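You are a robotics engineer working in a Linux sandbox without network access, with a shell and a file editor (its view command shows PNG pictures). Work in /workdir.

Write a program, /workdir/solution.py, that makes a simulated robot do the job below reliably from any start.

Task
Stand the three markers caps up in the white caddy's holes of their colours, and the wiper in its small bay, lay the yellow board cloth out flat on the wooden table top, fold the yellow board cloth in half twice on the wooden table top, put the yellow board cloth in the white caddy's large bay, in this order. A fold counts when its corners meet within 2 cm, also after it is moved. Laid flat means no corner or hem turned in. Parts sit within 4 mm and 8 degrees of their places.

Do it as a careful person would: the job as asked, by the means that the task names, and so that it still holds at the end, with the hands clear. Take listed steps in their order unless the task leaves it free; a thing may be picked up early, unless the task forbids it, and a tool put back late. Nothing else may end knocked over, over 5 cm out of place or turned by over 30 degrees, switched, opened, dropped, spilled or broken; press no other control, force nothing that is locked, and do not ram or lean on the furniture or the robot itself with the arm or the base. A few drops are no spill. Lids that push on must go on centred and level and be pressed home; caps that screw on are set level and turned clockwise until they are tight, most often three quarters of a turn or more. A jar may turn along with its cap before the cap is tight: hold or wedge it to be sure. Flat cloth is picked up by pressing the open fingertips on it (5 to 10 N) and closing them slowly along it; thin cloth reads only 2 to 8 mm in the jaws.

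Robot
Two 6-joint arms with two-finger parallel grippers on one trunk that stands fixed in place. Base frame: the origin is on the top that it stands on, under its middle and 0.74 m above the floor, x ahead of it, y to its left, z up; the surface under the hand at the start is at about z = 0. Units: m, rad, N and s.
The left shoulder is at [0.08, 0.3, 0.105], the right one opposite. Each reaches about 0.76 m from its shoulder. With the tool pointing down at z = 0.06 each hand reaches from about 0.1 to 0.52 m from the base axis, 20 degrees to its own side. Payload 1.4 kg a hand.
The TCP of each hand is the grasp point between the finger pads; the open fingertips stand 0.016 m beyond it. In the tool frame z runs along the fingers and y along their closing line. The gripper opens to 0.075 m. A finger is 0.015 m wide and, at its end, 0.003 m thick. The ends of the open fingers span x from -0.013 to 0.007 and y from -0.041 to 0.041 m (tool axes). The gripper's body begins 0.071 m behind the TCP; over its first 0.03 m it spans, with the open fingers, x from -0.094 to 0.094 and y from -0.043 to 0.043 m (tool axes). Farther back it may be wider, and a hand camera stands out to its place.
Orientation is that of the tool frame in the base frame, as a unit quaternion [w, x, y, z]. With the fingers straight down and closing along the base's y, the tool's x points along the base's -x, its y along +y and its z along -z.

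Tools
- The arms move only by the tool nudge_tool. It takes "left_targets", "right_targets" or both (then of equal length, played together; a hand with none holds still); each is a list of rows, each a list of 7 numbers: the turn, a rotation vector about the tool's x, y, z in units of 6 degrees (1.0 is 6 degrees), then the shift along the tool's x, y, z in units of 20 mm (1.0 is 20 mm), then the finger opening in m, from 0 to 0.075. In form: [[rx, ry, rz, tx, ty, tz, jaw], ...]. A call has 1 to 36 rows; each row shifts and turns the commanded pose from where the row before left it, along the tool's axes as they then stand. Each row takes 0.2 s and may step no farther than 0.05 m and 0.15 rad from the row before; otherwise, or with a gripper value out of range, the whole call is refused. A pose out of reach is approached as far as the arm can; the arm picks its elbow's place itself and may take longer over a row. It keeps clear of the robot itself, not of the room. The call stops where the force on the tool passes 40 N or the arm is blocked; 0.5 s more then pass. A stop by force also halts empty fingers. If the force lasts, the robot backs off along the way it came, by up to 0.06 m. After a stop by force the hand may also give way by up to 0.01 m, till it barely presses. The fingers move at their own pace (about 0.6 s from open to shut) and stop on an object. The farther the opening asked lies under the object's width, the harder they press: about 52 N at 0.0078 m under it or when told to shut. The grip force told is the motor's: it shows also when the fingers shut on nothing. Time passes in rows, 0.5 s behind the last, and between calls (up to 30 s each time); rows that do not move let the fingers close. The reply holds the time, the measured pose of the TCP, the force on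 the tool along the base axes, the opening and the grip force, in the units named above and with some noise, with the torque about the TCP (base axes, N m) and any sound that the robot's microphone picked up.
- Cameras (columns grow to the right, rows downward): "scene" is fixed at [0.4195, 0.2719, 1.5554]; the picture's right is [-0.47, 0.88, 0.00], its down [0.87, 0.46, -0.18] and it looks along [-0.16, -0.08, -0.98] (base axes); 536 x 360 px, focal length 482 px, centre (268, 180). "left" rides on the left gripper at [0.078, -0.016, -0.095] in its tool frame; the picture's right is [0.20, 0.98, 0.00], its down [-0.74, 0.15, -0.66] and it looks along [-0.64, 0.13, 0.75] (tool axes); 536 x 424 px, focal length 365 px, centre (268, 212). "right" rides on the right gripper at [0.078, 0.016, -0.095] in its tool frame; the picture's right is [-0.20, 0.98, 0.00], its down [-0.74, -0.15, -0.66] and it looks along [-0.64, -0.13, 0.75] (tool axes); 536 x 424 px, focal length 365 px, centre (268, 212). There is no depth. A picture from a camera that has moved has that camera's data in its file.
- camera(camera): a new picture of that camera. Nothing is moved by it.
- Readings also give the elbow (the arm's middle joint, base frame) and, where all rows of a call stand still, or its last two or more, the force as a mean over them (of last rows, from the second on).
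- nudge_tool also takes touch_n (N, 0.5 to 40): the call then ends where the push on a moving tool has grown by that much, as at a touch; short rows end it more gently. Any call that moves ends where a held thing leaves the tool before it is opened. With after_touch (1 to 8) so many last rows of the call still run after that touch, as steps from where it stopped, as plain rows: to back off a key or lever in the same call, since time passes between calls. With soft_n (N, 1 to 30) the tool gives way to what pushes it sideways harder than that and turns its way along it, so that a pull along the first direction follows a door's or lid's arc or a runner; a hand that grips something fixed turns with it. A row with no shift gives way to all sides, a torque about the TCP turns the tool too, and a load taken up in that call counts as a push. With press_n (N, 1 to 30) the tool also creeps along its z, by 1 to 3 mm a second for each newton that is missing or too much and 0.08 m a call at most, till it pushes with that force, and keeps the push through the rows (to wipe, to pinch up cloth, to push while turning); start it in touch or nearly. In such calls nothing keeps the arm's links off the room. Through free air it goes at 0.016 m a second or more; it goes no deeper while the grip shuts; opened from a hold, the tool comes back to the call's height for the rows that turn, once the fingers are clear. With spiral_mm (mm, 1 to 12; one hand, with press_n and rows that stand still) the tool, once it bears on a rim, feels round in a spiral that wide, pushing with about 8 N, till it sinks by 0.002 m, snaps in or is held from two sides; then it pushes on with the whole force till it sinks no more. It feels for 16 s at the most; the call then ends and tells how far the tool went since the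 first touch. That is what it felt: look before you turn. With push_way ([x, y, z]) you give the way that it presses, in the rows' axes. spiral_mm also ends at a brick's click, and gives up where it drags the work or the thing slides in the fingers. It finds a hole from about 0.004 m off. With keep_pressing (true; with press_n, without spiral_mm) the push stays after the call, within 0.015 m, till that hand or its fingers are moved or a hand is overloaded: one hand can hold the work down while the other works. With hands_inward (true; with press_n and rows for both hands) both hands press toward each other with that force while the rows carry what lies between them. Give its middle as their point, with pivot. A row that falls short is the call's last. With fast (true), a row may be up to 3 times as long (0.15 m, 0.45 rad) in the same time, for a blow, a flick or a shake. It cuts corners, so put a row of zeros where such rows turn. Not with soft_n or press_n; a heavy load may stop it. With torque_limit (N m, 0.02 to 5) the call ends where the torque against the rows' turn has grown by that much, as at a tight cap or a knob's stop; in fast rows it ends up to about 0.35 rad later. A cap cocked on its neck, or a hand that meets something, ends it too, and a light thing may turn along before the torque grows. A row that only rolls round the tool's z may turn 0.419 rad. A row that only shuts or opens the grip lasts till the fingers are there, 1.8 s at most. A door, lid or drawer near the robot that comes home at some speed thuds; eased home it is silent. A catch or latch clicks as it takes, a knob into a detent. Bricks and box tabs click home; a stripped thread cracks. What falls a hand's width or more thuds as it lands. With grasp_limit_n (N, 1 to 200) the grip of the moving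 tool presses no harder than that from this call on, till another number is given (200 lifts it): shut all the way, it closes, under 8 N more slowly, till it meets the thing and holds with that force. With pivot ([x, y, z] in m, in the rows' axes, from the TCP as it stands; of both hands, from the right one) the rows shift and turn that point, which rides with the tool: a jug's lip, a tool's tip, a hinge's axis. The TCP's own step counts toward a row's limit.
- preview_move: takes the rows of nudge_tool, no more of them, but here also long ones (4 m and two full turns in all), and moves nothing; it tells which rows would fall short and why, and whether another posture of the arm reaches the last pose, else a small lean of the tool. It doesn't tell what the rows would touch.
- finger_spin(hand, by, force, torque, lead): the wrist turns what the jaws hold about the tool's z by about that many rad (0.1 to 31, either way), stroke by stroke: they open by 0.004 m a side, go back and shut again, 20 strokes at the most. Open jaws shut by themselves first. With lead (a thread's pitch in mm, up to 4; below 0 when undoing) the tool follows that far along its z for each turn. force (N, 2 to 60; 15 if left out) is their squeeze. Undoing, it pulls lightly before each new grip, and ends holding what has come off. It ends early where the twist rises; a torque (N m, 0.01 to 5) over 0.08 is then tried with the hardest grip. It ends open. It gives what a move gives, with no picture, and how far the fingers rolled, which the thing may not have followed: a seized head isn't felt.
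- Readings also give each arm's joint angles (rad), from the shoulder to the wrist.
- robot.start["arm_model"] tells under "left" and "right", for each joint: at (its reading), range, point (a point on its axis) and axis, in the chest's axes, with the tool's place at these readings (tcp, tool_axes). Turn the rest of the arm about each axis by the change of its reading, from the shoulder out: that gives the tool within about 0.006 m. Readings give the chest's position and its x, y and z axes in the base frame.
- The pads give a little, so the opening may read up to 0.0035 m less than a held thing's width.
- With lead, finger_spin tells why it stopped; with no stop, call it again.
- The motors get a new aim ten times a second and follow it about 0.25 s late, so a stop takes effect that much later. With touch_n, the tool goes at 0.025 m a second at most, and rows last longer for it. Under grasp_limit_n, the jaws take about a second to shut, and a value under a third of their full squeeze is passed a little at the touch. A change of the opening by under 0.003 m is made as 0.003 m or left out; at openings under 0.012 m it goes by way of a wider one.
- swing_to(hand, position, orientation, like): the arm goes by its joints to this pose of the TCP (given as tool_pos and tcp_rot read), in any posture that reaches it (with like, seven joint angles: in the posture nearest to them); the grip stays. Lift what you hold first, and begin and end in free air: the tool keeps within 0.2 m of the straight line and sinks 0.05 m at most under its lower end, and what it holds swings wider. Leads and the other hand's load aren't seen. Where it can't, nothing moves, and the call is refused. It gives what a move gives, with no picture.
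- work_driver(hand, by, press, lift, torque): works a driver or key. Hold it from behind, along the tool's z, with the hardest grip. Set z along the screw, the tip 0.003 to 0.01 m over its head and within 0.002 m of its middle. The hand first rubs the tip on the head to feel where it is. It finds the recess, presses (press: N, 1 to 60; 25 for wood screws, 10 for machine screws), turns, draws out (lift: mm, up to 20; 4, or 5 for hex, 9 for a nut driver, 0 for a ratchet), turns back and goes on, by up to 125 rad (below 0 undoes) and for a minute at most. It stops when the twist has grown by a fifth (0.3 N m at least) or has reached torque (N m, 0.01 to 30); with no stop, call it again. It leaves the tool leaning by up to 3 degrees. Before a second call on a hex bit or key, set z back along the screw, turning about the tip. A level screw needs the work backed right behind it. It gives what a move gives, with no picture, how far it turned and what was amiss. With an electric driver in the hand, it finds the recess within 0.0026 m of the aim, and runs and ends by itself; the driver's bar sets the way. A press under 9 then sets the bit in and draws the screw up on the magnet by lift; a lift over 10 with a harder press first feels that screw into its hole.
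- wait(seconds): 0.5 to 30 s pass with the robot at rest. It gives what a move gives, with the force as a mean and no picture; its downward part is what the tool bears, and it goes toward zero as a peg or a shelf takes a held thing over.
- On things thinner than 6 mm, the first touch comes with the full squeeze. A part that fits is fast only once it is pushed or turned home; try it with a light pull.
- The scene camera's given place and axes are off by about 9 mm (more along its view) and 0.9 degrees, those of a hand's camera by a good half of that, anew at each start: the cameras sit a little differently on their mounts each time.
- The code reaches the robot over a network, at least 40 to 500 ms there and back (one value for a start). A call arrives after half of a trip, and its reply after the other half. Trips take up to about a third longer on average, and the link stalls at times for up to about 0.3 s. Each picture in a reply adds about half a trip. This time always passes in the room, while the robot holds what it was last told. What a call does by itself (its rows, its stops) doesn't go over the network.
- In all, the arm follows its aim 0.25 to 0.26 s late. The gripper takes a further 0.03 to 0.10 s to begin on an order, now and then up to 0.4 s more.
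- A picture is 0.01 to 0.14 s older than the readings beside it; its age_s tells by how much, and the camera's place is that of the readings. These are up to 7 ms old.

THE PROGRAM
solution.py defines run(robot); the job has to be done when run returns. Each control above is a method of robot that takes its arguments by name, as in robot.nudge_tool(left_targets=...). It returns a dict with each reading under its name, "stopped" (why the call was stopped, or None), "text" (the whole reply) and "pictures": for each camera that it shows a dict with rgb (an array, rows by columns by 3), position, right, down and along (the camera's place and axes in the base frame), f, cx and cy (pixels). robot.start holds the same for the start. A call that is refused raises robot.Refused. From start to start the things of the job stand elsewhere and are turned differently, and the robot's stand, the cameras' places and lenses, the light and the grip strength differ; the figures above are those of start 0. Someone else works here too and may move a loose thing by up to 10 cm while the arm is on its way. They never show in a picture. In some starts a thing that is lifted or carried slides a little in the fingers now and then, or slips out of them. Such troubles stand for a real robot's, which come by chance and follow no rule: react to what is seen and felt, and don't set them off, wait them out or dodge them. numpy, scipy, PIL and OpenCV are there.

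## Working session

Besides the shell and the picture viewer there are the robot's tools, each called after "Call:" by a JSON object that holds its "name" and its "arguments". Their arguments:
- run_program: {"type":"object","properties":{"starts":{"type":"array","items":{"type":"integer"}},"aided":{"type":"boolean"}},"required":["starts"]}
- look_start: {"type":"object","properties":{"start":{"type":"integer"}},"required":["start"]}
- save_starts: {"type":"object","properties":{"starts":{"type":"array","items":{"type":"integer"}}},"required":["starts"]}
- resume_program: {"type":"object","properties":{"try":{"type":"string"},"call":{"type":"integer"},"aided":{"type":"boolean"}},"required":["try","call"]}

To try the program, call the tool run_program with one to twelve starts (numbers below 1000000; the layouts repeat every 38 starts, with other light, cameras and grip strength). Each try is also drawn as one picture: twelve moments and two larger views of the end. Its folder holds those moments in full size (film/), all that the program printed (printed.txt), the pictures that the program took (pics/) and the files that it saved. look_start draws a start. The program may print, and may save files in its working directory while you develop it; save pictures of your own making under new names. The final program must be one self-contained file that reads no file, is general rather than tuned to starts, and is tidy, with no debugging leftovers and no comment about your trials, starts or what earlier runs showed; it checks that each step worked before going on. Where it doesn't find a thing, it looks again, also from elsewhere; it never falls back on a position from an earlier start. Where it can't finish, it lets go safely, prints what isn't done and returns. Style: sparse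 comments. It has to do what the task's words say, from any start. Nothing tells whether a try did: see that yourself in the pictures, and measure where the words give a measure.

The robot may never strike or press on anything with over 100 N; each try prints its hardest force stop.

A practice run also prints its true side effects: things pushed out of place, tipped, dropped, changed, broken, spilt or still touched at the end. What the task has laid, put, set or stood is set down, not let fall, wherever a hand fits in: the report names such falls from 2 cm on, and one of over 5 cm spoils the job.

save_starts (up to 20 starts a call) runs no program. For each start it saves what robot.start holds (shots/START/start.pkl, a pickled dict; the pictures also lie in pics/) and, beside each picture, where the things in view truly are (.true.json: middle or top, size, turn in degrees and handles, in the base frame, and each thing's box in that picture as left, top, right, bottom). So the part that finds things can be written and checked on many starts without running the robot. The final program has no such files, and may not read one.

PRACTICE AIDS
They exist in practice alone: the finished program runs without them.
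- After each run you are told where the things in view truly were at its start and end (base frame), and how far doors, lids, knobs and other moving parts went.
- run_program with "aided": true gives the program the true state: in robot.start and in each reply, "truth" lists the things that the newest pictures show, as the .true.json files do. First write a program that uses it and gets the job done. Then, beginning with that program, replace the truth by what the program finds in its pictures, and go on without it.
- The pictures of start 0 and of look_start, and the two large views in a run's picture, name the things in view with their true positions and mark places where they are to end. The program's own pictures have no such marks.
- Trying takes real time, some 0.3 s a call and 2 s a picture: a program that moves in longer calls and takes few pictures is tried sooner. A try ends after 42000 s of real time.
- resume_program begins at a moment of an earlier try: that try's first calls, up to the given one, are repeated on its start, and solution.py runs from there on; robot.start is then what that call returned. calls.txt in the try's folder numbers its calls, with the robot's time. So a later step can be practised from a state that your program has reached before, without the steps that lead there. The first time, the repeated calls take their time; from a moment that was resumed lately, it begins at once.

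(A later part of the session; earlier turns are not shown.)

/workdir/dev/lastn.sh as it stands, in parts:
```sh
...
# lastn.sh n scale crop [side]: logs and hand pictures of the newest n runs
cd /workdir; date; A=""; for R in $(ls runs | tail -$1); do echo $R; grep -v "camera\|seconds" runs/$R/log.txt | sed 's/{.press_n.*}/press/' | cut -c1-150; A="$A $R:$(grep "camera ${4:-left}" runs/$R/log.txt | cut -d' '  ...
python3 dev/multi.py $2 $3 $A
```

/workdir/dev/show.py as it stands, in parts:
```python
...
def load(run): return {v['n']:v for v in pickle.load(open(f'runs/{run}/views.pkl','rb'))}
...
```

```bash
cd /workdir/dev; for s in 154 158 159 165 156 157 161 164; do python3 t97.py 092_start$s 2>/dev/null | cut -c1-120; done | sed 's/^ *//' | awk '{printf "%s\n",$0}' | grep -v "^UL  *[0-9]* *$" | head -190
```

```text
092_start154
30 
UL    88 B 1:NR z 8 in77 bl 8| 3:FL z 6 in-3 bl 4| 
!     91 B 1:NR z16 in75 bl 7| 3:FL z10 in-1 bl 7| 
!     92 B 1:NR z19 in77 bl 8| 3:FL z 9 in 1 bl 5| 
L     99 A 1:FR z 3 in 0 bl 2| 3:NL z 5 in 3 bl 5| lf1.5 rf1.9
L!    28 ln1.5 rn0.3
L     73 ln1.9 rn2.5
UL    85 A 1:FL z 1 in-11 bl 4| 3:NR z 1 in63 bl10| 
!     90 A 1:FL z11 in 2 bl 5| 3:NR z26 in31 bl 4| 
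L     98 B 1:NL z 1 in 5 bl 2| 3:FR z 1 in-5 bl 7| lf1.9 rf0.0 rf1.9
L     98 B 1:NL z 9 in 3 bl 8| 3:FR z 1 in-2 bl 4| ln1.5 rn1.9
L     99 B 1:NL z 1 in 4 bl 5| 3:FR z 1 in-1 bl 9| ln1.5 rn1.5
L    100 B 1:NL z 1 in 5 bl 5| 3:FR z 1 in-2 bl 9| ln1.5 rn1.9
L     99 B 1:NL z 6 in 6 bl 8| 3:FR z 1 in-2 bl10| ln1.9 rn1.5
L     99 B 1:NL z 9 in 5 bl 5| 3:FR z 1 in-2 bl 5| ln1.9 rn1.5
L    100 B 1:NL z 9 in 4 bl 4| 3:FR z 1 in-1 bl12| ln1.9 rn1.5
L     97 B 1:FL z 9 in-1 bl 1| 3:NR z 1 in 4 bl 2| lf1.2 rf1.5
L     97 B 1:FL z 8 in 0 bl 1| 3:NR z16 in10 bl13| ln1.9 rn0.9
L     97 A 1:NL z 1 in 6 bl 5| 3:FR z 1 in 0 bl 7| lf1.5 rf1.9
L!    24 ln0.3 rn1.5
L     88 B 1:FL z 1 in 3 bl 7| 3:NR z11 in27 bl 3| lf1.5 rf0.6
UL    87 A 1:FL z12 in 6 bl15| 3:NR z 7 in97 bl16| 
L     99 B 1:NL z 7 in 2 bl 4| 3:FR z 6 in 0 bl 4| lf1.5 rf1.5
L     99 B 1:NL z 7 in 1 bl 2| 3:FR z 6 in 0 bl 5| ln1.5 rn1.5
L     99 B 1:NL z 7 in 4 bl 4| 3:FR z 6 in-3 bl 3| ln1.5 rn1.9
L     99 B 1:NL z 7 in 4 bl 5| 3:FR z 6 in-1 bl 3| ln1.5 rn1.5
L     99 B 1:NL z 8 in 3 bl 3| 3:FR z 6 in-3 bl 5| ln1.5 rn1.5
L     99 B 1:NL z 7 in 3 bl 5| 3:FR z 6 in-2 bl 4| ln1.5 rn1.5
L     99 B 1:NL z 8 in 3 bl 4| 3:FR z 6 in-2 bl 4| ln1.5 rn1.5
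092_start158
30 
L     69 ln2.0 rn3.2
L     69 ln3.1 rn1.6
L     96 A 1:NR z 7 in 8 bl 6| 3:FL z 1 in 1 bl11| lf0.0 rf1.6 lf1.4
L     96 A 1:NR z 8 in11 bl 6| 3:FL z 1 in 0 bl 9| ln2.0 rn1.6
L     94 A 1:NR z 8 in11 bl 6| 3:FL z 1 in 2 bl12| ln2.0 rn1.6
L     94 A 1:NR z 9 in12 bl 8| 3:FL z 1 in 4 bl11| ln2.0 rn1.6
L     98 B 1:FR z-2 in 2 bl 4| 3:NL z13 in29 bl13| lf2.0 rf1.6
L     99 A 1:NR z23 in26 bl 7| 3:FL z 1 in 3 bl12| lf1.6 rf1.8
L     99 B 1:FR z-1 in 2 bl12| 3:NL z21 in25 bl12| lf2.0 rf1.6
L     99 B 1:FR z-5 in 3 bl13| 3:NL z 9 in24 bl10| ln1.6 rn0.5
L     98 B 1:FR z-1 in 3 bl11| 3:NL z 8 in23 bl10| ln1.8 rn1.6
L     99 B 1:FR z-1 in 1 bl12| 3:NL z 8 in23 bl 9| ln1.8 rn1.6
L     99 B 1:FR z-3 in 3 bl13| 3:NL z 8 in21 bl 8| ln1.8 rn1.6
L     99 B 1:FR z 0 in 2 bl 9| 3:NL z 8 in21 bl 9| ln1.8 rn1.6
L     99 B 1:FR z-5 in 4 bl12| 3:NL z 8 in19 bl11| ln1.6 rn1.6
L     98 A 1:NR z14 in27 bl17| 3:FL z 1 in 9 bl13| lf1.6 rf2.0
L     98 A 1:NR z13 in 7 bl13| 3:FL z 1 in 4 bl10| ln1.6 rn1.6
L     98 A 1:NR z14 in 7 bl14| 3:FL z 1 in 3 bl13| ln1.3 rn1.6
L     97 A 1:NR z12 in 9 bl10| 3:FL z 1 in 3 bl13| ln2.0 rn1.8
L     98 A 1:NR z14 in 7 bl13| 3:FL z 1 in 2 bl14| ln2.0 rn1.8
L     97 A 1:NR z11 in 9 bl 7| 3:FL z 0 in 0 bl14| ln2.0 rn2.0
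L     96 A 1:NR z 1 in18 bl 6| 3:FL z 1 in 2 bl13| ln1.8 rn1.8
L     96 A 1:FR z 7 in 2 bl 6| 3:NL z 1 in25 bl12| lf1.4 rf1.6
L     98 A 1:FR z 4 in 0 bl 5| 3:NL z 2 in19 bl12| ln1.8 rn0.9
L     98 A 1:FR z 6 in-1 bl 7| 3:NL z 1 in20 bl 7| ln1.6 rn1.6
L     98 A 1:FR z 6 in-3 bl 5| 3:NL z 1 in22 bl 9| ln1.8 rn0.0 rn1.8
L     98 A 1:FR z 5 in-2 bl 3| 3:NL z 1 in20 bl 9| ln1.8 rn1.8
L     98 A 1:FR z 6 in-1 bl 4| 3:NL z 1 in17 bl13| ln1.8 rn1.6
L     97 B 1:NR z15 in 8 bl 8| 3:FL z21 in18 bl11| lf2.0 rf0.0 rf1.6
L     97 A 1:FR z 4 in 1 bl 4| 3:NL z 1 in 2 bl 2| lf1.6 rf2.0
092_start159
28 
L     70 ln2.0 rn2.5
UL    88 B 1:FR z14 in26 bl 8| 3:NL z26 in23 bl11| 
L     98 A 1:NR z 1 in 2 bl 5| 3:FL z 0 in 3 bl12| lf1.6 rf1.1
L     98 A 1:NR z 1 in 3 bl 3| 3:FL z-3 in 2 bl18| ln0.7 rn1.6
L     96 A 1:NR z 1 in16 bl 9| 3:FL z 1 in 1 bl 6| ln0.0 rn1.6 ln2.0
L     96 A 1:NR z 1 in18 bl 6| 3:FL z 1 in-1 bl 7| ln2.0 rn1.8
L     98 A 1:NR z 1 in15 bl 6| 3:FL z 1 in 0 bl 7| ln1.8 rn1.8
L     98 A 1:NR z 1 in12 bl11| 3:FL z 1 in 0 bl 8| ln1.6 rn1.8
L     98 A 1:NR z 1 in12 bl 5| 3:FL z 1 in 0 bl 7| ln1.6 rn1.6
L     97 A 1:FR z 1 in 2 bl 6| 3:NL z 1 in 2 bl 4| lf2.2 rf1.6
L     97 A 1:FR z 1 in-1 bl 8| 3:NL z 1 in11 bl 7| ln1.8 rn1.6
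L     96 A 1:FR z-1 in-1 bl 8| 3:NL z 1 in17 bl 8| ln2.0 rn1.8
L     95 A 1:FR z 1 in-1 bl 6| 3:NL z 1 in16 bl 7| ln1.8 rn1.8
L     95 A 1:FR z 1 in 3 bl 5| 3:NL z 1 in12 bl 7| ln1.8 rn2.0
L     98 B 1:NR z12 in27 bl16| 3:FL z18 in13 bl 3| lf1.6 rf1.8
L     97 B 1:NR z12 in23 bl11| 3:FL z17 in10 bl 5| ln1.6 rn1.8
L     97 B 1:NR z 9 in21 bl14| 3:FL z18 in13 bl 4| ln1.6 rn1.8
L     98 B 1:NR z 9 in18 bl12| 3:FL z17 in13 bl 2| ln1.6 rn1.6
L     97 B 1:NR z 8 in20 bl13| 3:FL z18 in12 bl 4| ln1.6 rn1.6
L     98 B 1:NR z 9 in18 bl14| 3:FL z18 in13 bl 4| ln1.8 rn1.6
L     98 B 1:NR z 9 in18 bl15| 3:FL z18 in12 bl 5| ln1.6 rn1.6
UL!   24 
092_start165
30 
UL    92 B 1:NR z 1 in17 bl19| 3:FL z26 in20 bl12| 
L     98 A 1:FR z 1 in 2 bl 8| 3:NL z 1 in 8 bl 7| lf0.0 rf0.0 lf1.4 rf1.8
L     98 B 1:NR z13 in 6 bl 5| 3:FL z13 in 5 bl 5| lf0.0 rf1.8 lf1.8
L     97 A 1:FR z 5 in 3 bl 4| 3:NL z 6 in 1 bl 6| lf1.8 rf1.8
L     99 A 1:FR z 4 in 0 bl 6| 3:NL z 1 in 9 bl 8| ln1.8 rn1.8
L     98 A 1:FR z 2 in-2 bl 8| 3:NL z 2 in21 bl 4| ln1.4 rn1.8
L     98 A 1:FR z 2 in-1 bl 7| 3:NL z 2 in12 bl 6| ln1.8 rn1.8
L     98 A 1:FR z 1 in-2 bl 7| 3:NL z 3 in13 bl 6| ln1.8 rn1.8
L     99 A 1:FR z 4 in-1 bl 7| 3:NL z 1 in 5 bl 5| ln1.8 rn1.8
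L     97 B 1:NR z11 in 6 bl 5| 3:FL z 9 in 4 bl 4| lf1.8 rf0.7
L     98 A 1:FR z 1 in 0 bl 4| 3:NL z 1 in 5 bl 2| lf0.7 rf2.2
L    100 A 1:FR z 2 in 0 bl 6| 3:NL z 1 in 1 bl 4| ln1.8 rn1.4
L    100 A 1:FR z 2 in 1 bl 5| 3:NL z 1 in 8 bl10| ln1.8 rn1.4
L     99 A 1:FR z 2 in-2 bl 8| 3:NL z 1 in10 bl 7| ln1.8 rn1.4
L     98 A 1:FR z 1 in-3 bl 6| 3:NL z 1 in11 bl 7| ln1.8 rn1.8
L     98 A 1:FR z 1 in-2 bl 9| 3:NL z 1 in13 bl 6| ln1.8 rn1.4
L     98 A 1:FR z 1 in-1 bl 7| 3:NL z 1 in13 bl 8| ln1.8 rn1.4
U!    36 
UL!   98 A 1:NL z 2 in11 bl10| 3:FR z 1 in 0 bl 4| 
L    100 B 1:FL z18 in 8 bl 2| 3:NR z 6 in 1 bl 3| lf1.8 rf1.4
L     99 B 1:FL z16 in 4 bl 0| 3:NR z10 in 3 bl 4| ln0.7 rn1.4
L     99 B 1:FL z16 in 5 bl 1| 3:NR z 6 in 2 bl 5| ln1.8 rn1.8
L!    35 ln0.7 rn1.4
UL    87 B 1:FL z 6 in-6 bl 1| 3:NR z 3 in71 bl 4| 
!     85 B 1:FL z 5 in 0 bl 6| 3:NR z 3 in74 bl 6| 
092_start156
30 
L     96 B 1:FR z 1 in-4 bl 3| 3:NL z16 in18 bl13| lf1.7 rf1.4
L     96 B 1:FR z 1 in 0 bl 3| 3:NL z14 in13 bl10| ln1.7 rn0.0 rn2.0
L     96 A 1:NR z21 in20 bl 3| 3:FL z 1 in 0 bl 0| lf0.0 rf2.0 lf2.0
L     97 B 1:FR z 1 in-4 bl 2| 3:NL z15 in16 bl 9| lf0.0 rf1.7 lf1.7
L     96 A 1:NR z18 in24 bl 4| 3:FL z 1 in 3 bl 5| lf0.0 rf0.0 lf2.0 rf0.0 rf1.7
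!     95 A 1:NR z17 in16 bl 4| 3:FL z 1 in32 bl11| 
L     97 B 1:FR z 1 in 0 bl 6| 3:NL z11 in29 bl10| lf2.0 rf0.0 rf1.4
L     97 A 1:NR z24 in23 bl10| 3:FL z 1 in 4 bl 3| lf1.7 rf1.7
!     96 A 1:NR z24 in18 bl 9| 3:FL z-11 in23 bl 6| 
L     98 A 1:NR z19 in12 bl12| 3:FL z 1 in 6 bl 5| ln1.7 rn1.7
L     98 A 1:NR z21 in14 bl14| 3:FL z-1 in 5 bl 4| ln1.7 rn1.7
L     98 A 1:NR z10 in 8 bl 2| 3:FL z 1 in 6 bl 5| ln1.7 rn1.4
L     97 A 1:NR z11 in10 bl 2| 3:FL z 1 in 6 bl 3| ln1.7 rn0.0 rn1.7
L     97 A 1:NR z13 in 6 bl12| 3:FL z 1 in 8 bl 2| ln1.7 rn1.7
L     97 A 1:NR z11 in 8 bl 6| 3:FL z 1 in 6 bl 5| ln1.7 rn1.7
UL    83 B 1:NR z 8 in79 bl 9| 3:FL z11 in 1 bl 7| 
!     82 B 1:NR z 9 in81 bl 9| 3:FL z11 in 3 bl 4| 
L     97 A 1:FR z 9 in-3 bl 5| 3:NL z 1 in15 bl 8| lf1.7 rf0.0 rf1.7
L     93 A 1:FR z 8 in-1 bl 6| 3:NL z 4 in42 bl13| ln1.7 rn1.7
L     96 A 1:FR z 8 in 0 bl 4| 3:NL z 8 in66 bl 8| ln1.4 rn1.7
L     96 A 1:FR z 8 in 1 bl 4| 3:NL z 7 in67 bl 5| ln2.0 rn1.7
L     95 A 1:FR z 8 in 0 bl 5| 3:NL z 7 in72 bl 1| ln1.7 rn1.7
L     96 A 1:FR z 8 in-1 bl 4| 3:NL z 5 in68 bl 4| ln2.0 rn1.7
L     95 A 1:FR z 8 in-1 bl 4| 3:NL z 6 in68 bl 5| ln3.1 rn1.7
UL    81 B 1:FL z 1 in-7 bl12| 3:NR z 2 in98 bl 9| 
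092_start157
30 
U!    37 
UL    90 B 1:NR z15 in54 bl 7| 3:FL z 3 in-3 bl 1| 
L     99 A 1:FR z 2 in-1 bl 3| 3:NL z 3 in 4 bl 4| lf1.7 rf1.7
L     99 A 1:FR z 1 in-2 bl 1| 3:NL z 1 in 3 bl 4| ln1.0 rn1.9
L     95 A 1:FR z 2 in-4 bl 2| 3:NL z 1 in45 bl 6| ln1.0 rn1.9
L     96 A 1:FR z 1 in-1 bl 2| 3:NL z 1 in82 bl 7| ln1.7 rn1.7
L     85 B 1:NL z 1 in-4 bl 1| 3:FR z 3 in62 bl 2| lf1.7 rf1.9
L     87 B 1:NL z16 in-2 bl 4| 3:FR z 3 in63 bl 2| ln0.7 rn1.7
L     97 A 1:FR z 2 in-4 bl 3| 3:NL z 1 in 9 bl 5| lf0.0 rf1.4 lf1.7
L     98 A 1:FR z 2 in-3 bl 3| 3:NL z 1 in28 bl17| ln1.0 rn1.9
L     94 A 1:FR z 2 in-4 bl 1| 3:NL z 6 in45 bl 1| ln1.9 rn1.9
L     93 A 1:FR z 1 in 7 bl 3| 3:NL z 3 in69 bl 3| ln0.0 rn1.9 ln1.7
L     96 A 1:FR z 4 in 1 bl 1| 3:NL z 4 in71 bl 3| ln1.7 rn1.9
L     97 A 1:FR z 5 in 0 bl 3| 3:NL z 3 in74 bl 2| ln1.7 rn1.9
L     97 A 1:FR z 5 in 0 bl 3| 3:NL z 3 in75 bl 5| ln1.9 rn1.9
L     96 A 1:FL z 4 in 0 bl 1| 3:NR z 1 in 8 bl 4| lf0.0 rf0.0 lf2.2 rf1.4
L     96 A 1:FL z 4 in-3 bl 1| 3:NR z 1 in35 bl10| ln1.9 rn1.9
L!    26 lf0.0 rf1.0 lf1.2
L     90 A 1:NR z15 in106 bl13| 3:FL z 1 in 0 bl 7| ln1.7 rn2.2
L     98 B 1:FR z 0 in-4 bl 4| 3:NL z18 in29 bl 5| lf1.9 rf1.4
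L     98 B 1:FR z 1 in-1 bl 3| 3:NL z15 in14 bl11| ln1.7 rn1.7
L     98 B 1:FR z 0 in-2 bl 3| 3:NL z18 in19 bl15| ln1.4 rn1.7
L     99 B 1:FR z 1 in-1 bl 1| 3:NL z15 in14 bl14| ln1.9 rn1.7
092_start161
30 
L     97 A 1:FR z-1 in-2 bl 1| 3:NL z23 in15 bl11| lf2.0 rf1.6
L     96 A 1:FR z-1 in-2 bl 1| 3:NL z12 in 5 bl 4| ln2.0 rn1.6
L     98 A 1:FR z 1 in-1 bl 3| 3:NL z10 in 1 bl 5| ln1.7 rn1.7
L     98 B 1:NR z 1 in39 bl14| 3:FL z 0 in-3 bl 3| lf1.7 rf0.5
L     97 B 1:NR z 1 in 9 bl13| 3:FL z-1 in-2 bl 1| ln1.8 rn1.8
L     98 B 1:NR z 1 in 9 bl13| 3:FL z-2 in-3 bl 3| ln1.6 rn1.7
L     97 B 1:NR z 1 in27 bl10| 3:FL z-1 in-4 bl 2| ln0.0 rn1.8 ln1.6
L     97 B 1:NR z 1 in19 bl17| 3:FL z-1 in-5 bl 1| ln1.6 rn1.8
L     95 B 1:NR z 1 in47 bl10| 3:FL z 0 in-5 bl 1| ln0.8 rn2.3
L     95 B 1:NR z 4 in102 bl 6| 3:FL z 0 in-4 bl 1| ln1.8 rn1.8
!     82 
!     81 
L     97 B 1:NL z 1 in45 bl20| 3:FR z 1 in-6 bl 4| lf1.8 rf0.0 rf0.0 rf0.0 rf2.0
L     97 B 1:NL z 1 in41 bl16| 3:FR z 1 in-2 bl 3| ln1.8 rn1.8
L     97 B 1:NL z 1 in37 bl18| 3:FR z 1 in-1 bl 2| ln1.8 rn2.3
L     99 A 1:FL z15 in32 bl14| 3:NR z 6 in-1 bl 5| lf1.7 rf1.6
L     97 B 1:NL z 1 in14 bl 8| 3:FR z 1 in-3 bl 1| lf1.6 rf1.8
L!    28 lf0.0 rf1.8 lf2.2
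UL    96 B 1:FR z 1 in12 bl16| 3:NL z 1 in14 bl 8| 
L     98 A 1:NR z21 in25 bl10| 3:FL z12 in 3 bl 4| lf1.8 rf1.7
L     97 A 1:NR z21 in26 bl 7| 3:FL z16 in 5 bl 4| ln1.7 rn1.8
L     97 A 1:NR z19 in25 bl 7| 3:FL z13 in 3 bl 3| ln1.8 rn2.3
L     96 A 1:NR z21 in29 bl 8| 3:FL z13 in 3 bl 4| ln1.8 rn0.0 rn1.8
```

```bash
cd /workdir/dev; python3 - <<'E'
import pickle,numpy as np
R=pickle.load(open('trials.pkl','rb'))
for V in R:
    if V['inset']==24: print(V['run'],*['%s%s'%(k[0:2],V[k]) for k in('depth','gap','tilt','press','rows','pre')],' '.join('%s%.1f(g%.0f)'%(s['arm'],s['w'],s['true_gap']) for s in V['sc']),'->',V.get('hand'),'z0',V.get('z0'),'z',V.get('z'),'in',int(V.get('inn',0)),'strong z',V.get('sz'),V['fail'] or '')
E
for s in 154 165 159; do grep "^  quad\|^== [ul]\|spot" ../runs/092_start$s/log.txt | sed 's/call.*//' | tr '\n' ' ' | sed 's/  quad/\nq/g' | cut -c1-150 | tail -24; done
```

```text
154 de16 ga5.5 ti4.0 pr5 ro2 pr9 l1.5(g5) r0.0(g8) r0.0(g8) r0.0(g11) -> l z0 6.0 z 10.0 in -1 strong z 1.0 
154 de16 ga9 ti4.0 pr10 ro2 pr9 l1.5(g9) r0.0(g11) r0.0(g11) r0.0(g10) -> l z0 10.0 z 9.0 in 1 strong z 1.0 
154 de16 ga9 ti2.0 pr5 ro5 pr9 l0.0(g9) r0.0(g8) l1.5(g7) r0.0(g9) r0.0(g9) -> l z0 1.0 z 11.0 in 2 strong z 1.0 
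154 de16 ga9 ti4.0 pr10 ro5 pr0 l1.9(g10) r0.0(g9) r1.9(g10) -> l z0 11.0 z 1.0 in 5 strong z 6.0 
154 de16 ga5.5 ti4.0 pr10 ro2 pr9 l1.2(g7) r1.5(g5) -> r z0 1.0 z 1.0 in 4 strong z 1.0 
154 de18.5 ga9 ti2.0 pr5 ro2 pr9 l1.5(g11) r1.9(g11) -> l z0 8.0 z 1.0 in 6 strong z 3.0 
154 de18.5 ga9 ti2.0 pr5 ro5 pr9 l1.5(g9) r1.5(g10) -> l z0 12.0 z 7.0 in 2 strong z 1.0 
154 de16 ga5.5 ti4.0 pr5 ro5 pr0 l1.5(g5) r0.0(g7) r1.5(g6) -> None z0 None z None in 0 strong z None   !! put_away time
158 de16 ga9 ti2.0 pr5 ro5 pr0 l0.0(g8) r1.6(g8) l1.4(g9) -> r z0 1.0 z 7.0 in 8 strong z 6.0 
158 de18.5 ga5.5 ti4.0 pr5 ro5 pr0 l2.0(g6) r1.6(g6) -> l z0 1.0 z 13.0 in 29 strong z 1.0 
158 de16 ga9 ti4.0 pr10 ro5 pr9 l1.6(g10) r1.8(g10) -> r z0 -2.0 z 23.0 in 26 strong z 1.0 
158 de18.5 ga5.5 ti4.0 pr5 ro5 pr0 l2.0(g5) r1.6(g6) -> l z0 1.0 z 21.0 in 25 strong z 1.0 
158 de16 ga5.5 ti4.0 pr10 ro2 pr9 l1.6(g9) r2.0(g6) -> r z0 1.0 z 14.0 in 27 strong z 1.0 
158 de18.5 ga9 ti2.0 pr10 ro5 pr0 l2.0(g9) r0.0(g10) r1.6(g11) -> r z0 6.0 z 15.0 in 8 strong z 14.0 
158 de18.5 ga5.5 ti4.0 pr10 ro5 pr0 l1.6(g6) r2.0(g6) -> l z0 21.0 z 1.0 in 2 strong z 8.0 
159 de16 ga9 ti4.0 pr10 ro5 pr9 l1.6(g9) r1.1(g9) -> r z0 14.0 z 1.0 in 2 strong z 1.0 
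159 de16 ga5.5 ti2.0 pr10 ro2 pr0 l2.2(g8) r1.6(g6) -> l z0 18.0 z 1.0 in 2 strong z 1.0 
159 de16 ga5.5 ti4.0 pr5 ro5 pr0 l1.6(g6) r1.8(g4) -> r z0 1.0 z 12.0 in 27 strong z 1.0 
159 de18.5 ga9 ti2.0 pr5 ro5 pr9 l1.6(g8) r0.0(g13) r1.3(g10) -> None z0 None z None in 0 strong z None   !! put_away time
165 de18.5 ga9 ti2.0 pr5 ro5 pr0 l0.0(g8) r0.0(g11) l1.4(g9) r1.8(g10) -> l z0 26.0 z 1.0 in 8 strong z 14.0 
165 de18.5 ga9 ti2.0 pr5 ro2 pr9 l0.0(g10) r1.8(g8) l1.8(g9) -> r z0 1.0 z 13.0 in 6 strong z 10.0 
165 de16 ga9 ti4.0 pr5 ro5 pr9 l1.8(g8) r1.8(g10) -> l z0 13.0 z 6.0 in 1 strong z 16.0 
165 de18.5 ga9 ti2.0 pr10 ro2 pr0 l1.8(g9) r0.7(g12) -> r z0 4.0 z 11.0 in 6 strong z 8.0 
165 de18.5 ga5.5 ti4.0 pr10 ro5 pr9 l0.7(g6) r2.2(g6) -> l z0 9.0 z 1.0 in 5 strong z 2.0 
165 de16 ga5.5 ti4.0 pr5 ro5 pr9 l0.0(g6) r1.4(g6) l0.0(g7) l0.0(g5) -> l z0 6.0 z 5.0 in 0 strong z 1.0 
165 de18.5 ga9 ti2.0 pr10 ro2 pr9 l1.4(g9) r1.4(g11) -> None z0 None z None in 0 strong z None   !! put_away time
q 0.90 [[210, 298], [189, 27], [423, -37], [495, 239]] [272, 243, 285, 291] dents [8, 7, 7, 11] blunts [0, 4, 4, 5] [ 7 10  0  2] == lay  
q 0.98 [[207, 264], [206, -21], [482, -45], [502, 250]] [285, 277, 296, 295] dents [11, 8, 6, 4] blunts [2, 8, 7, 3] [2 4 1 1] == lay  
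q 0.98 [[201, 265], [212, -25], [492, -29], [496, 268]] [290, 280, 297, 295] dents [7, 5, 8, 3] blunts [8, 2, 4, 2] [1 2 0 1] == lay  
q 0.99 [[204, 267], [221, -25], [502, -12], [492, 280]] [293, 281, 292, 289] dents [8, 3, 7, 4] blunts [5, 4, 9, 5] [0 0 0 0] == lay  
q 1.00 [[209, 272], [215, -21], [499, -16], [498, 278]] [293, 284, 294, 289] dents [6, 2, 7, 4] blunts [5, 4, 9, 3] [0 0 0 0] == lay  
q 0.99 [[210, 272], [216, -21], [505, -11], [498, 282]] [293, 289, 292, 287] dents [5, 3, 6, 4] blunts [8, 3, 10, 1] [0 0 0 0] == lay  
q 0.99 [[208, 269], [215, -25], [499, -19], [498, 274]] [294, 284, 293, 290] dents [5, 2, 6, 4] blunts [5, 4, 5, 3] [0 0 0 0] == lay  
q 1.00 [[205, 270], [218, -25], [501, -12], [495, 282]] [295, 284, 295, 290] dents [6, 3, 9, 3] blunts [4, 3, 12, 2] [0 0 1 1] == unfurl  == lay  
q 0.85 [[179, 260], [187, 54], [452, -14], [467, 277]] [206, 274, 291, 289] dents [6, 7, 18, 7] blunts [4, 12, 5, 1] [ 1 16 11  6] == lay  
q 0.97 [[204, 261], [213, -18], [490, -16], [497, 279]] [279, 277, 295, 293] dents [9, 5, 16, 5] blunts [7, 2, 9, 1] [1 1 1 4] == lay  
q 0.97 [[191, 255], [216, -5], [491, -11], [482, 283]] [261, 275, 294, 293] dents [7, 18, 16, 5] blunts [2, 13, 7, 1] [0 6 2 3] == lay  
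q 0.97 [[204, 263], [212, -20], [495, -15], [497, 274]] [282, 283, 289, 293] dents [11, 5, 7, 6] blunts [5, 17, 7, 3] [0 0 1 2] == lay  
q 0.24 [[161, 137], [241, 51], [413, 126], [321, 173]] [117, 189, 104, 164] dents [18, 25, 26, 27] blunts [23, 18, 26, 12] [30 19 39 50] == unfurl  ==
q 0.72 [[210, 275], [183, 51], [415, 12], [472, 258]] [226, 236, 253, 263] dents [17, 21, 24, 8] blunts [17, 92, 3, 1] [3 2 3 9] == lay  
q 0.88 [[195, 234], [210, -12], [494, -30], [474, 256]] [247, 284, 287, 280] dents [32, 9, 12, 9] blunts [1, 3, 2, 7] [0 7 7 0] == unfurl  == lay  
q 0.87 [[196, 295], [191, 28], [398, -53], [480, 226]] [267, 223, 290, 292] dents [26, 12, 9, 9] blunts [9, 16, 3, 15] [12 20  4  2] == lay  
q 0.99 [[205, 264], [217, -23], [506, -15], [500, 277]] [288, 288, 292, 296] dents [4, 3, 4, 5] blunts [4, 6, 4, 0] [0 0 0 1] == lay  
q 0.99 [[206, 268], [215, -19], [503, -15], [500, 278]] [287, 288, 293, 294] dents [5, 4, 3, 4] blunts [2, 7, 5, 0] [0 1 0 1] == lay  
q 0.99 [[205, 265], [207, -23], [496, -26], [502, 268]] [288, 290, 294, 297] dents [4, 3, 5, 3] blunts [4, 0, 3, 2] [0 0 0 1] == lay  
q 0.99 [[208, 266], [211, -22], [504, -18], [502, 276]] [288, 293, 294, 294] dents [3, 3, 4, 4] blunts [5, 3, 3, 3] [1 0 0 1] == lay  
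q 0.99 [[201, 267], [208, -22], [501, -17], [496, 277]] [289, 292, 294, 296] dents [5, 3, 4, 3] blunts [3, 5, 5, 0] [0 0 0 0] == lay  
q 0.99 [[206, 271], [212, -18], [504, -16], [500, 279]] [289, 292, 295, 294] dents [4, 3, 3, 4] blunts [5, 5, 4, 1] [0 0 0 0] == lay  
q 0.99 [[206, 264], [211, -23], [502, -21], [502, 272]] [288, 291, 293, 296] dents [4, 4, 6, 4] blunts [4, 3, 4, 1] [0 0 0 1] == unfurl  == lay  
q 0.95 [[175, 271], [233, 13], [485, 34], [458, 321]] [265, 253, 288, 288] dents [23, 7, 4, 19] blunts [18, 16, 5, 5] [2 7 0 4] == lay  
q 0.98 [[185, 252], [210, -30], [481, -24], [475, 271]] [283, 271, 295, 290] dents [13, 2, 11, 4] blunts [3, 5, 4, 5] [1 3 0 2] == lay  
q 0.97 [[201, 268], [209, -18], [479, -19], [498, 270]] [286, 270, 290, 297] dents [9, 5, 9, 3] blunts [6, 1, 4, 2] [1 1 3 4] == lay  
q 0.99 [[204, 268], [197, -22], [479, -22], [496, 266]] [290, 282, 288, 292] dents [4, 4, 11, 4] blunts [8, 3, 6, 1] [1 1 3 3] == lay  
q 0.98 [[203, 250], [209, -14], [496, -5], [495, 287]] [264, 287, 292, 294] dents [5, 3, 11, 16] blunts [4, 1, 8, 1] [6 0 1 7] == lay  
q 0.98 [[203, 271], [207, -6], [495, 1], [499, 292]] [277, 288, 291, 297] dents [7, 4, 10, 8] blunts [6, 3, 7, 2] [3 0 2 4] == lay  
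q 0.98 [[198, 264], [213, -15], [498, -2], [493, 290]] [279, 285, 292, 296] dents [5, 3, 11, 6] blunts [6, 2, 7, 1] [2 0 1 4] == lay  
q 0.99 [[186, 269], [206, -15], [493, 2], [483, 293]] [285, 287, 292, 298] dents [7, 4, 8, 4] blunts [5, 4, 7, 2] [0 0 1 2] == lay  
q 0.97 [[191, 265], [202, -15], [487, -20], [488, 272]] [280, 285, 292, 297] dents [5, 6, 9, 4] blunts [5, 5, 1, 4] [0 3 0 1] == lay  
q 0.98 [[206, 268], [195, -18], [487, -28], [503, 264]] [286, 291, 292, 297] dents [5, 3, 4, 3] blunts [2, 10, 4, 3] [1 0 1 2] == lay  
q 1.00 [[199, 266], [209, -24], [505, -11], [498, 279]] [290, 296, 290, 299] dents [3, 3, 3, 3] blunts [4, 2, 6, 4] [0 0 1 1] == lay  
q 1.00 [[207, 268], [204, -22], [502, -7], [496, 283]] [290, 298, 290, 289] dents [9, 3, 4, 4] blunts [10, 3, 5, 5] [3 3 1 1] == lay  
q 0.99 [[198, 269], [209, -18], [507, 6], [482, 294]] [287, 299, 290, 285] dents [4, 4, 3, 4] blunts [7, 3, 8, 2] [3 2 0 0] == lay  
q 0.98 [[197, 267], [207, -18], [505, 2], [483, 290]] [285, 299, 289, 286] dents [3, 4, 3, 5] blunts [7, 1, 6, 3] [2 1 0 0] == lay  
q 0.98 [[202, 269], [213, -15], [507, 7], [482, 295]] [284, 295, 290, 282] dents [7, 4, 3, 4] blunts [6, 4, 9, 2] [3 1 0 0] == lay  
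q 0.98 [[203, 265], [212, -15], [507, 2], [487, 291]] [280, 296, 290, 285] dents [7, 4, 5, 8] blunts [8, 3, 7, 3] [3 1 0 1] == unfurl  == lay  
q 0.37 [[175, 217], [197, 23], [399, 110], [312, 229]] [195, 220, 147, 138] dents [27, 10, 11, 30] blunts [38, 14, 3, 21] [ 1 17 12 30] == unfurl  
q 0.36 [[238, 335], [182, 66], [369, 141], [383, 270]] [274, 201, 129, 159] dents [25, 24, 27, 18] blunts [15, 114, 2, 3] [12 33 28 17] == unfurl  == 
q 0.98 [[183, 286], [183, 29], [469, 11], [477, 304]] [257, 286, 293, 294] dents [3, 18, 6, 12] blunts [10, 10, 4, 6] [3 3 1 5] == lay  
q 1.00 [[206, 268], [202, -23], [492, -26], [506, 260]] [291, 290, 286, 299] dents [2, 3, 8, 6] blunts [5, 3, 7, 2] [0 0 2 1] == lay  
q 0.99 [[204, 269], [208, -22], [495, -20], [504, 268]] [290, 287, 288, 300] dents [3, 3, 6, 8] blunts [4, 4, 9, 0] [0 0 2 1] == lay  
q 0.99 [[208, 266], [207, -20], [499, -18], [505, 271]] [286, 292, 289, 297] dents [5, 4, 8, 6] blunts [5, 5, 9, 1] [1 0 1 2] == lay  
q 0.35 [[202, 132], [270, 34], [457, 105], [413, 216]] [120, 200, 119, 226] dents [22, 5, 3, 31] blunts [26, 25, 1, 2] [13 13  0  0] == unfurl  == lay
q 0.87 [[195, 308], [175, 27], [389, -48], [485, 226]] [282, 226, 291, 301] dents [15, 6, 4, 6] blunts [11, 4, 3, 1] [11 15  0  3] 
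q 0.85 [[205, 305], [181, 21], [388, -48], [482, 221]] [285, 219, 285, 290] dents [10, 3, 5, 10] blunts [10, 6, 2, 6] [12 13  0  2] == lay  
q 0.98 [[210, 265], [207, -23], [494, -34], [498, 254]] [288, 288, 288, 289] dents [3, 3, 7, 5] blunts [3, 5, 0, 12] [1 1 1 1] == lay  
q 0.98 [[217, 270], [210, -19], [496, -30], [494, 263]] [289, 286, 293, 277] dents [2, 2, 14, 3] blunts [2, 3, 1, 18] [0 0 2 1] == lay  
q 0.96 [[206, 260], [213, -18], [497, -10], [482, 278]] [278, 284, 288, 276] dents [8, 4, 9, 7] blunts [8, 9, 1, 6] [2 0 1 0] == lay  
q 0.96 [[197, 263], [215, -12], [497, -2], [478, 286]] [275, 282, 289, 281] dents [7, 2, 9, 8] blunts [9, 6, 1, 7] [1 1 1 0] == lay  
q 0.98 [[207, 270], [214, -16], [496, -22], [502, 266]] [286, 282, 288, 294] dents [7, 4, 7, 5] blunts [4, 6, 1, 7] [1 2 0 0] == lay  
q 0.98 [[202, 276], [207, -14], [494, -16], [497, 271]] [290, 287, 287, 295] dents [5, 4, 7, 6] blunts [2, 11, 1, 8] [2 1 0 0] == lay  
q 0.98 [[204, 267], [212, -17], [496, -20], [497, 267]] [284, 285, 287, 293] dents [4, 3, 8, 7] blunts [6, 5, 2, 7] [1 2 0 0] == unfurl  == lay  
q 0.48 [[206, 276], [118, 213], [206, 18], [412, 253]] [108, 214, 312, 207] dents [19, 39, 28, 25] blunts [112, 30, 14, 25] [48 11 24 34] == unfurl  =
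q 0.89 [[218, 277], [147, 29], [431, -27], [471, 259]] [258, 289, 289, 254] dents [22, 7, 9, 17] blunts [16, 13, 5, 8] [11  4  3  4] == lay  
q 0.97 [[196, 266], [214, -18], [501, -5], [491, 280]] [285, 287, 285, 295] dents [5, 5, 4, 6] blunts [4, 8, 6, 4] [0 0 0 0] == lay  
q 0.97 [[195, 268], [209, -13], [500, 4], [483, 293]] [281, 292, 289, 289] dents [3, 5, 4, 4] blunts [7, 0, 8, 2] [2 0 0 1] == lay  
q 0.96 [[204, 267], [212, -10], [503, 2], [487, 291]] [277, 291, 290, 284] dents [4, 5, 3, 7] blunts [8, 3, 8, 3] [3 0 0 1] == lay  
q 0.95 [[205, 270], [213, -6], [499, 2], [491, 289]] [276, 286, 287, 286] dents [3, 4, 4, 6] blunts [7, 2, 6, 2] [2 0 0 2] == lay  
q 0.95 [[198, 269], [206, -8], [488, -7], [485, 282]] [277, 282, 289, 287] dents [5, 3, 3, 7] blunts [7, 5, 5, 3] [1 1 0 2] == lay  
q 0.98 [[205, 270], [225, -19], [497, -21], [495, 264]] [290, 272, 285, 290] dents [19, 5, 5, 5] blunts [1, 16, 12, 3] [5 4 0 1] == lay  
q 0.97 [[210, 267], [199, -23], [478, -46], [502, 240]] [290, 280, 287, 293] dents [6, 2, 4, 5] blunts [4, 11, 7, 5] [3 2 0 0] == lay  
q 0.97 [[211, 266], [217, -19], [498, -26], [499, 262]] [285, 282, 288, 288] dents [10, 2, 5, 5] blunts [6, 14, 9, 4] [1 2 1 0] == lay  
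q 0.98 [[208, 271], [210, -19], [496, -28], [502, 258]] [290, 286, 287, 294] dents [6, 4, 4, 5] blunts [4, 12, 8, 2] [2 2 0 1] == lay  
q 0.97 [[205, 273], [214, -16], [498, -16], [495, 272]] [289, 284, 288, 290] dents [7, 3, 4, 3] blunts [2, 13, 8, 4] [1 1 0 0] == lay  
q 0.98 [[208, 276], [214, -14], [500, -18], [499, 269]] [290, 287, 287, 292] dents [7, 3, 4, 5] blunts [3, 14, 7, 4] [2 1 0 1] == lay  
q 0.98 [[204, 271], [211, -18], [496, -20], [496, 267]] [289, 286, 287, 291] dents [6, 3, 4, 4] blunts [5, 15, 8, 5] [1 1 0 0] == unfurl  == lay  
q 0.24 [[181, 125], [260, 49], [409, 103], [408, 205]] [110, 159, 102, 241] dents [25, 25, 4, 41] blunts [38, 13, 8, 21] [26 26 18 18] == unfurl  == l
q 0.47 [[148, 80], [171, 25], [467, 249], [466, 252]] [59, 372, 3, 361] dents [139, 10, 1, 138] blunts [23, 37, 4, 6] [ 6 14  8  0] == unfurl  == lay 
q 0.90 [[152, 262], [192, 20], [465, 26], [438, 316]] [246, 274, 292, 290] dents [20, 15, 3, 11] blunts [7, 4, 6, 4] [1 7 4 5] == lay  
```

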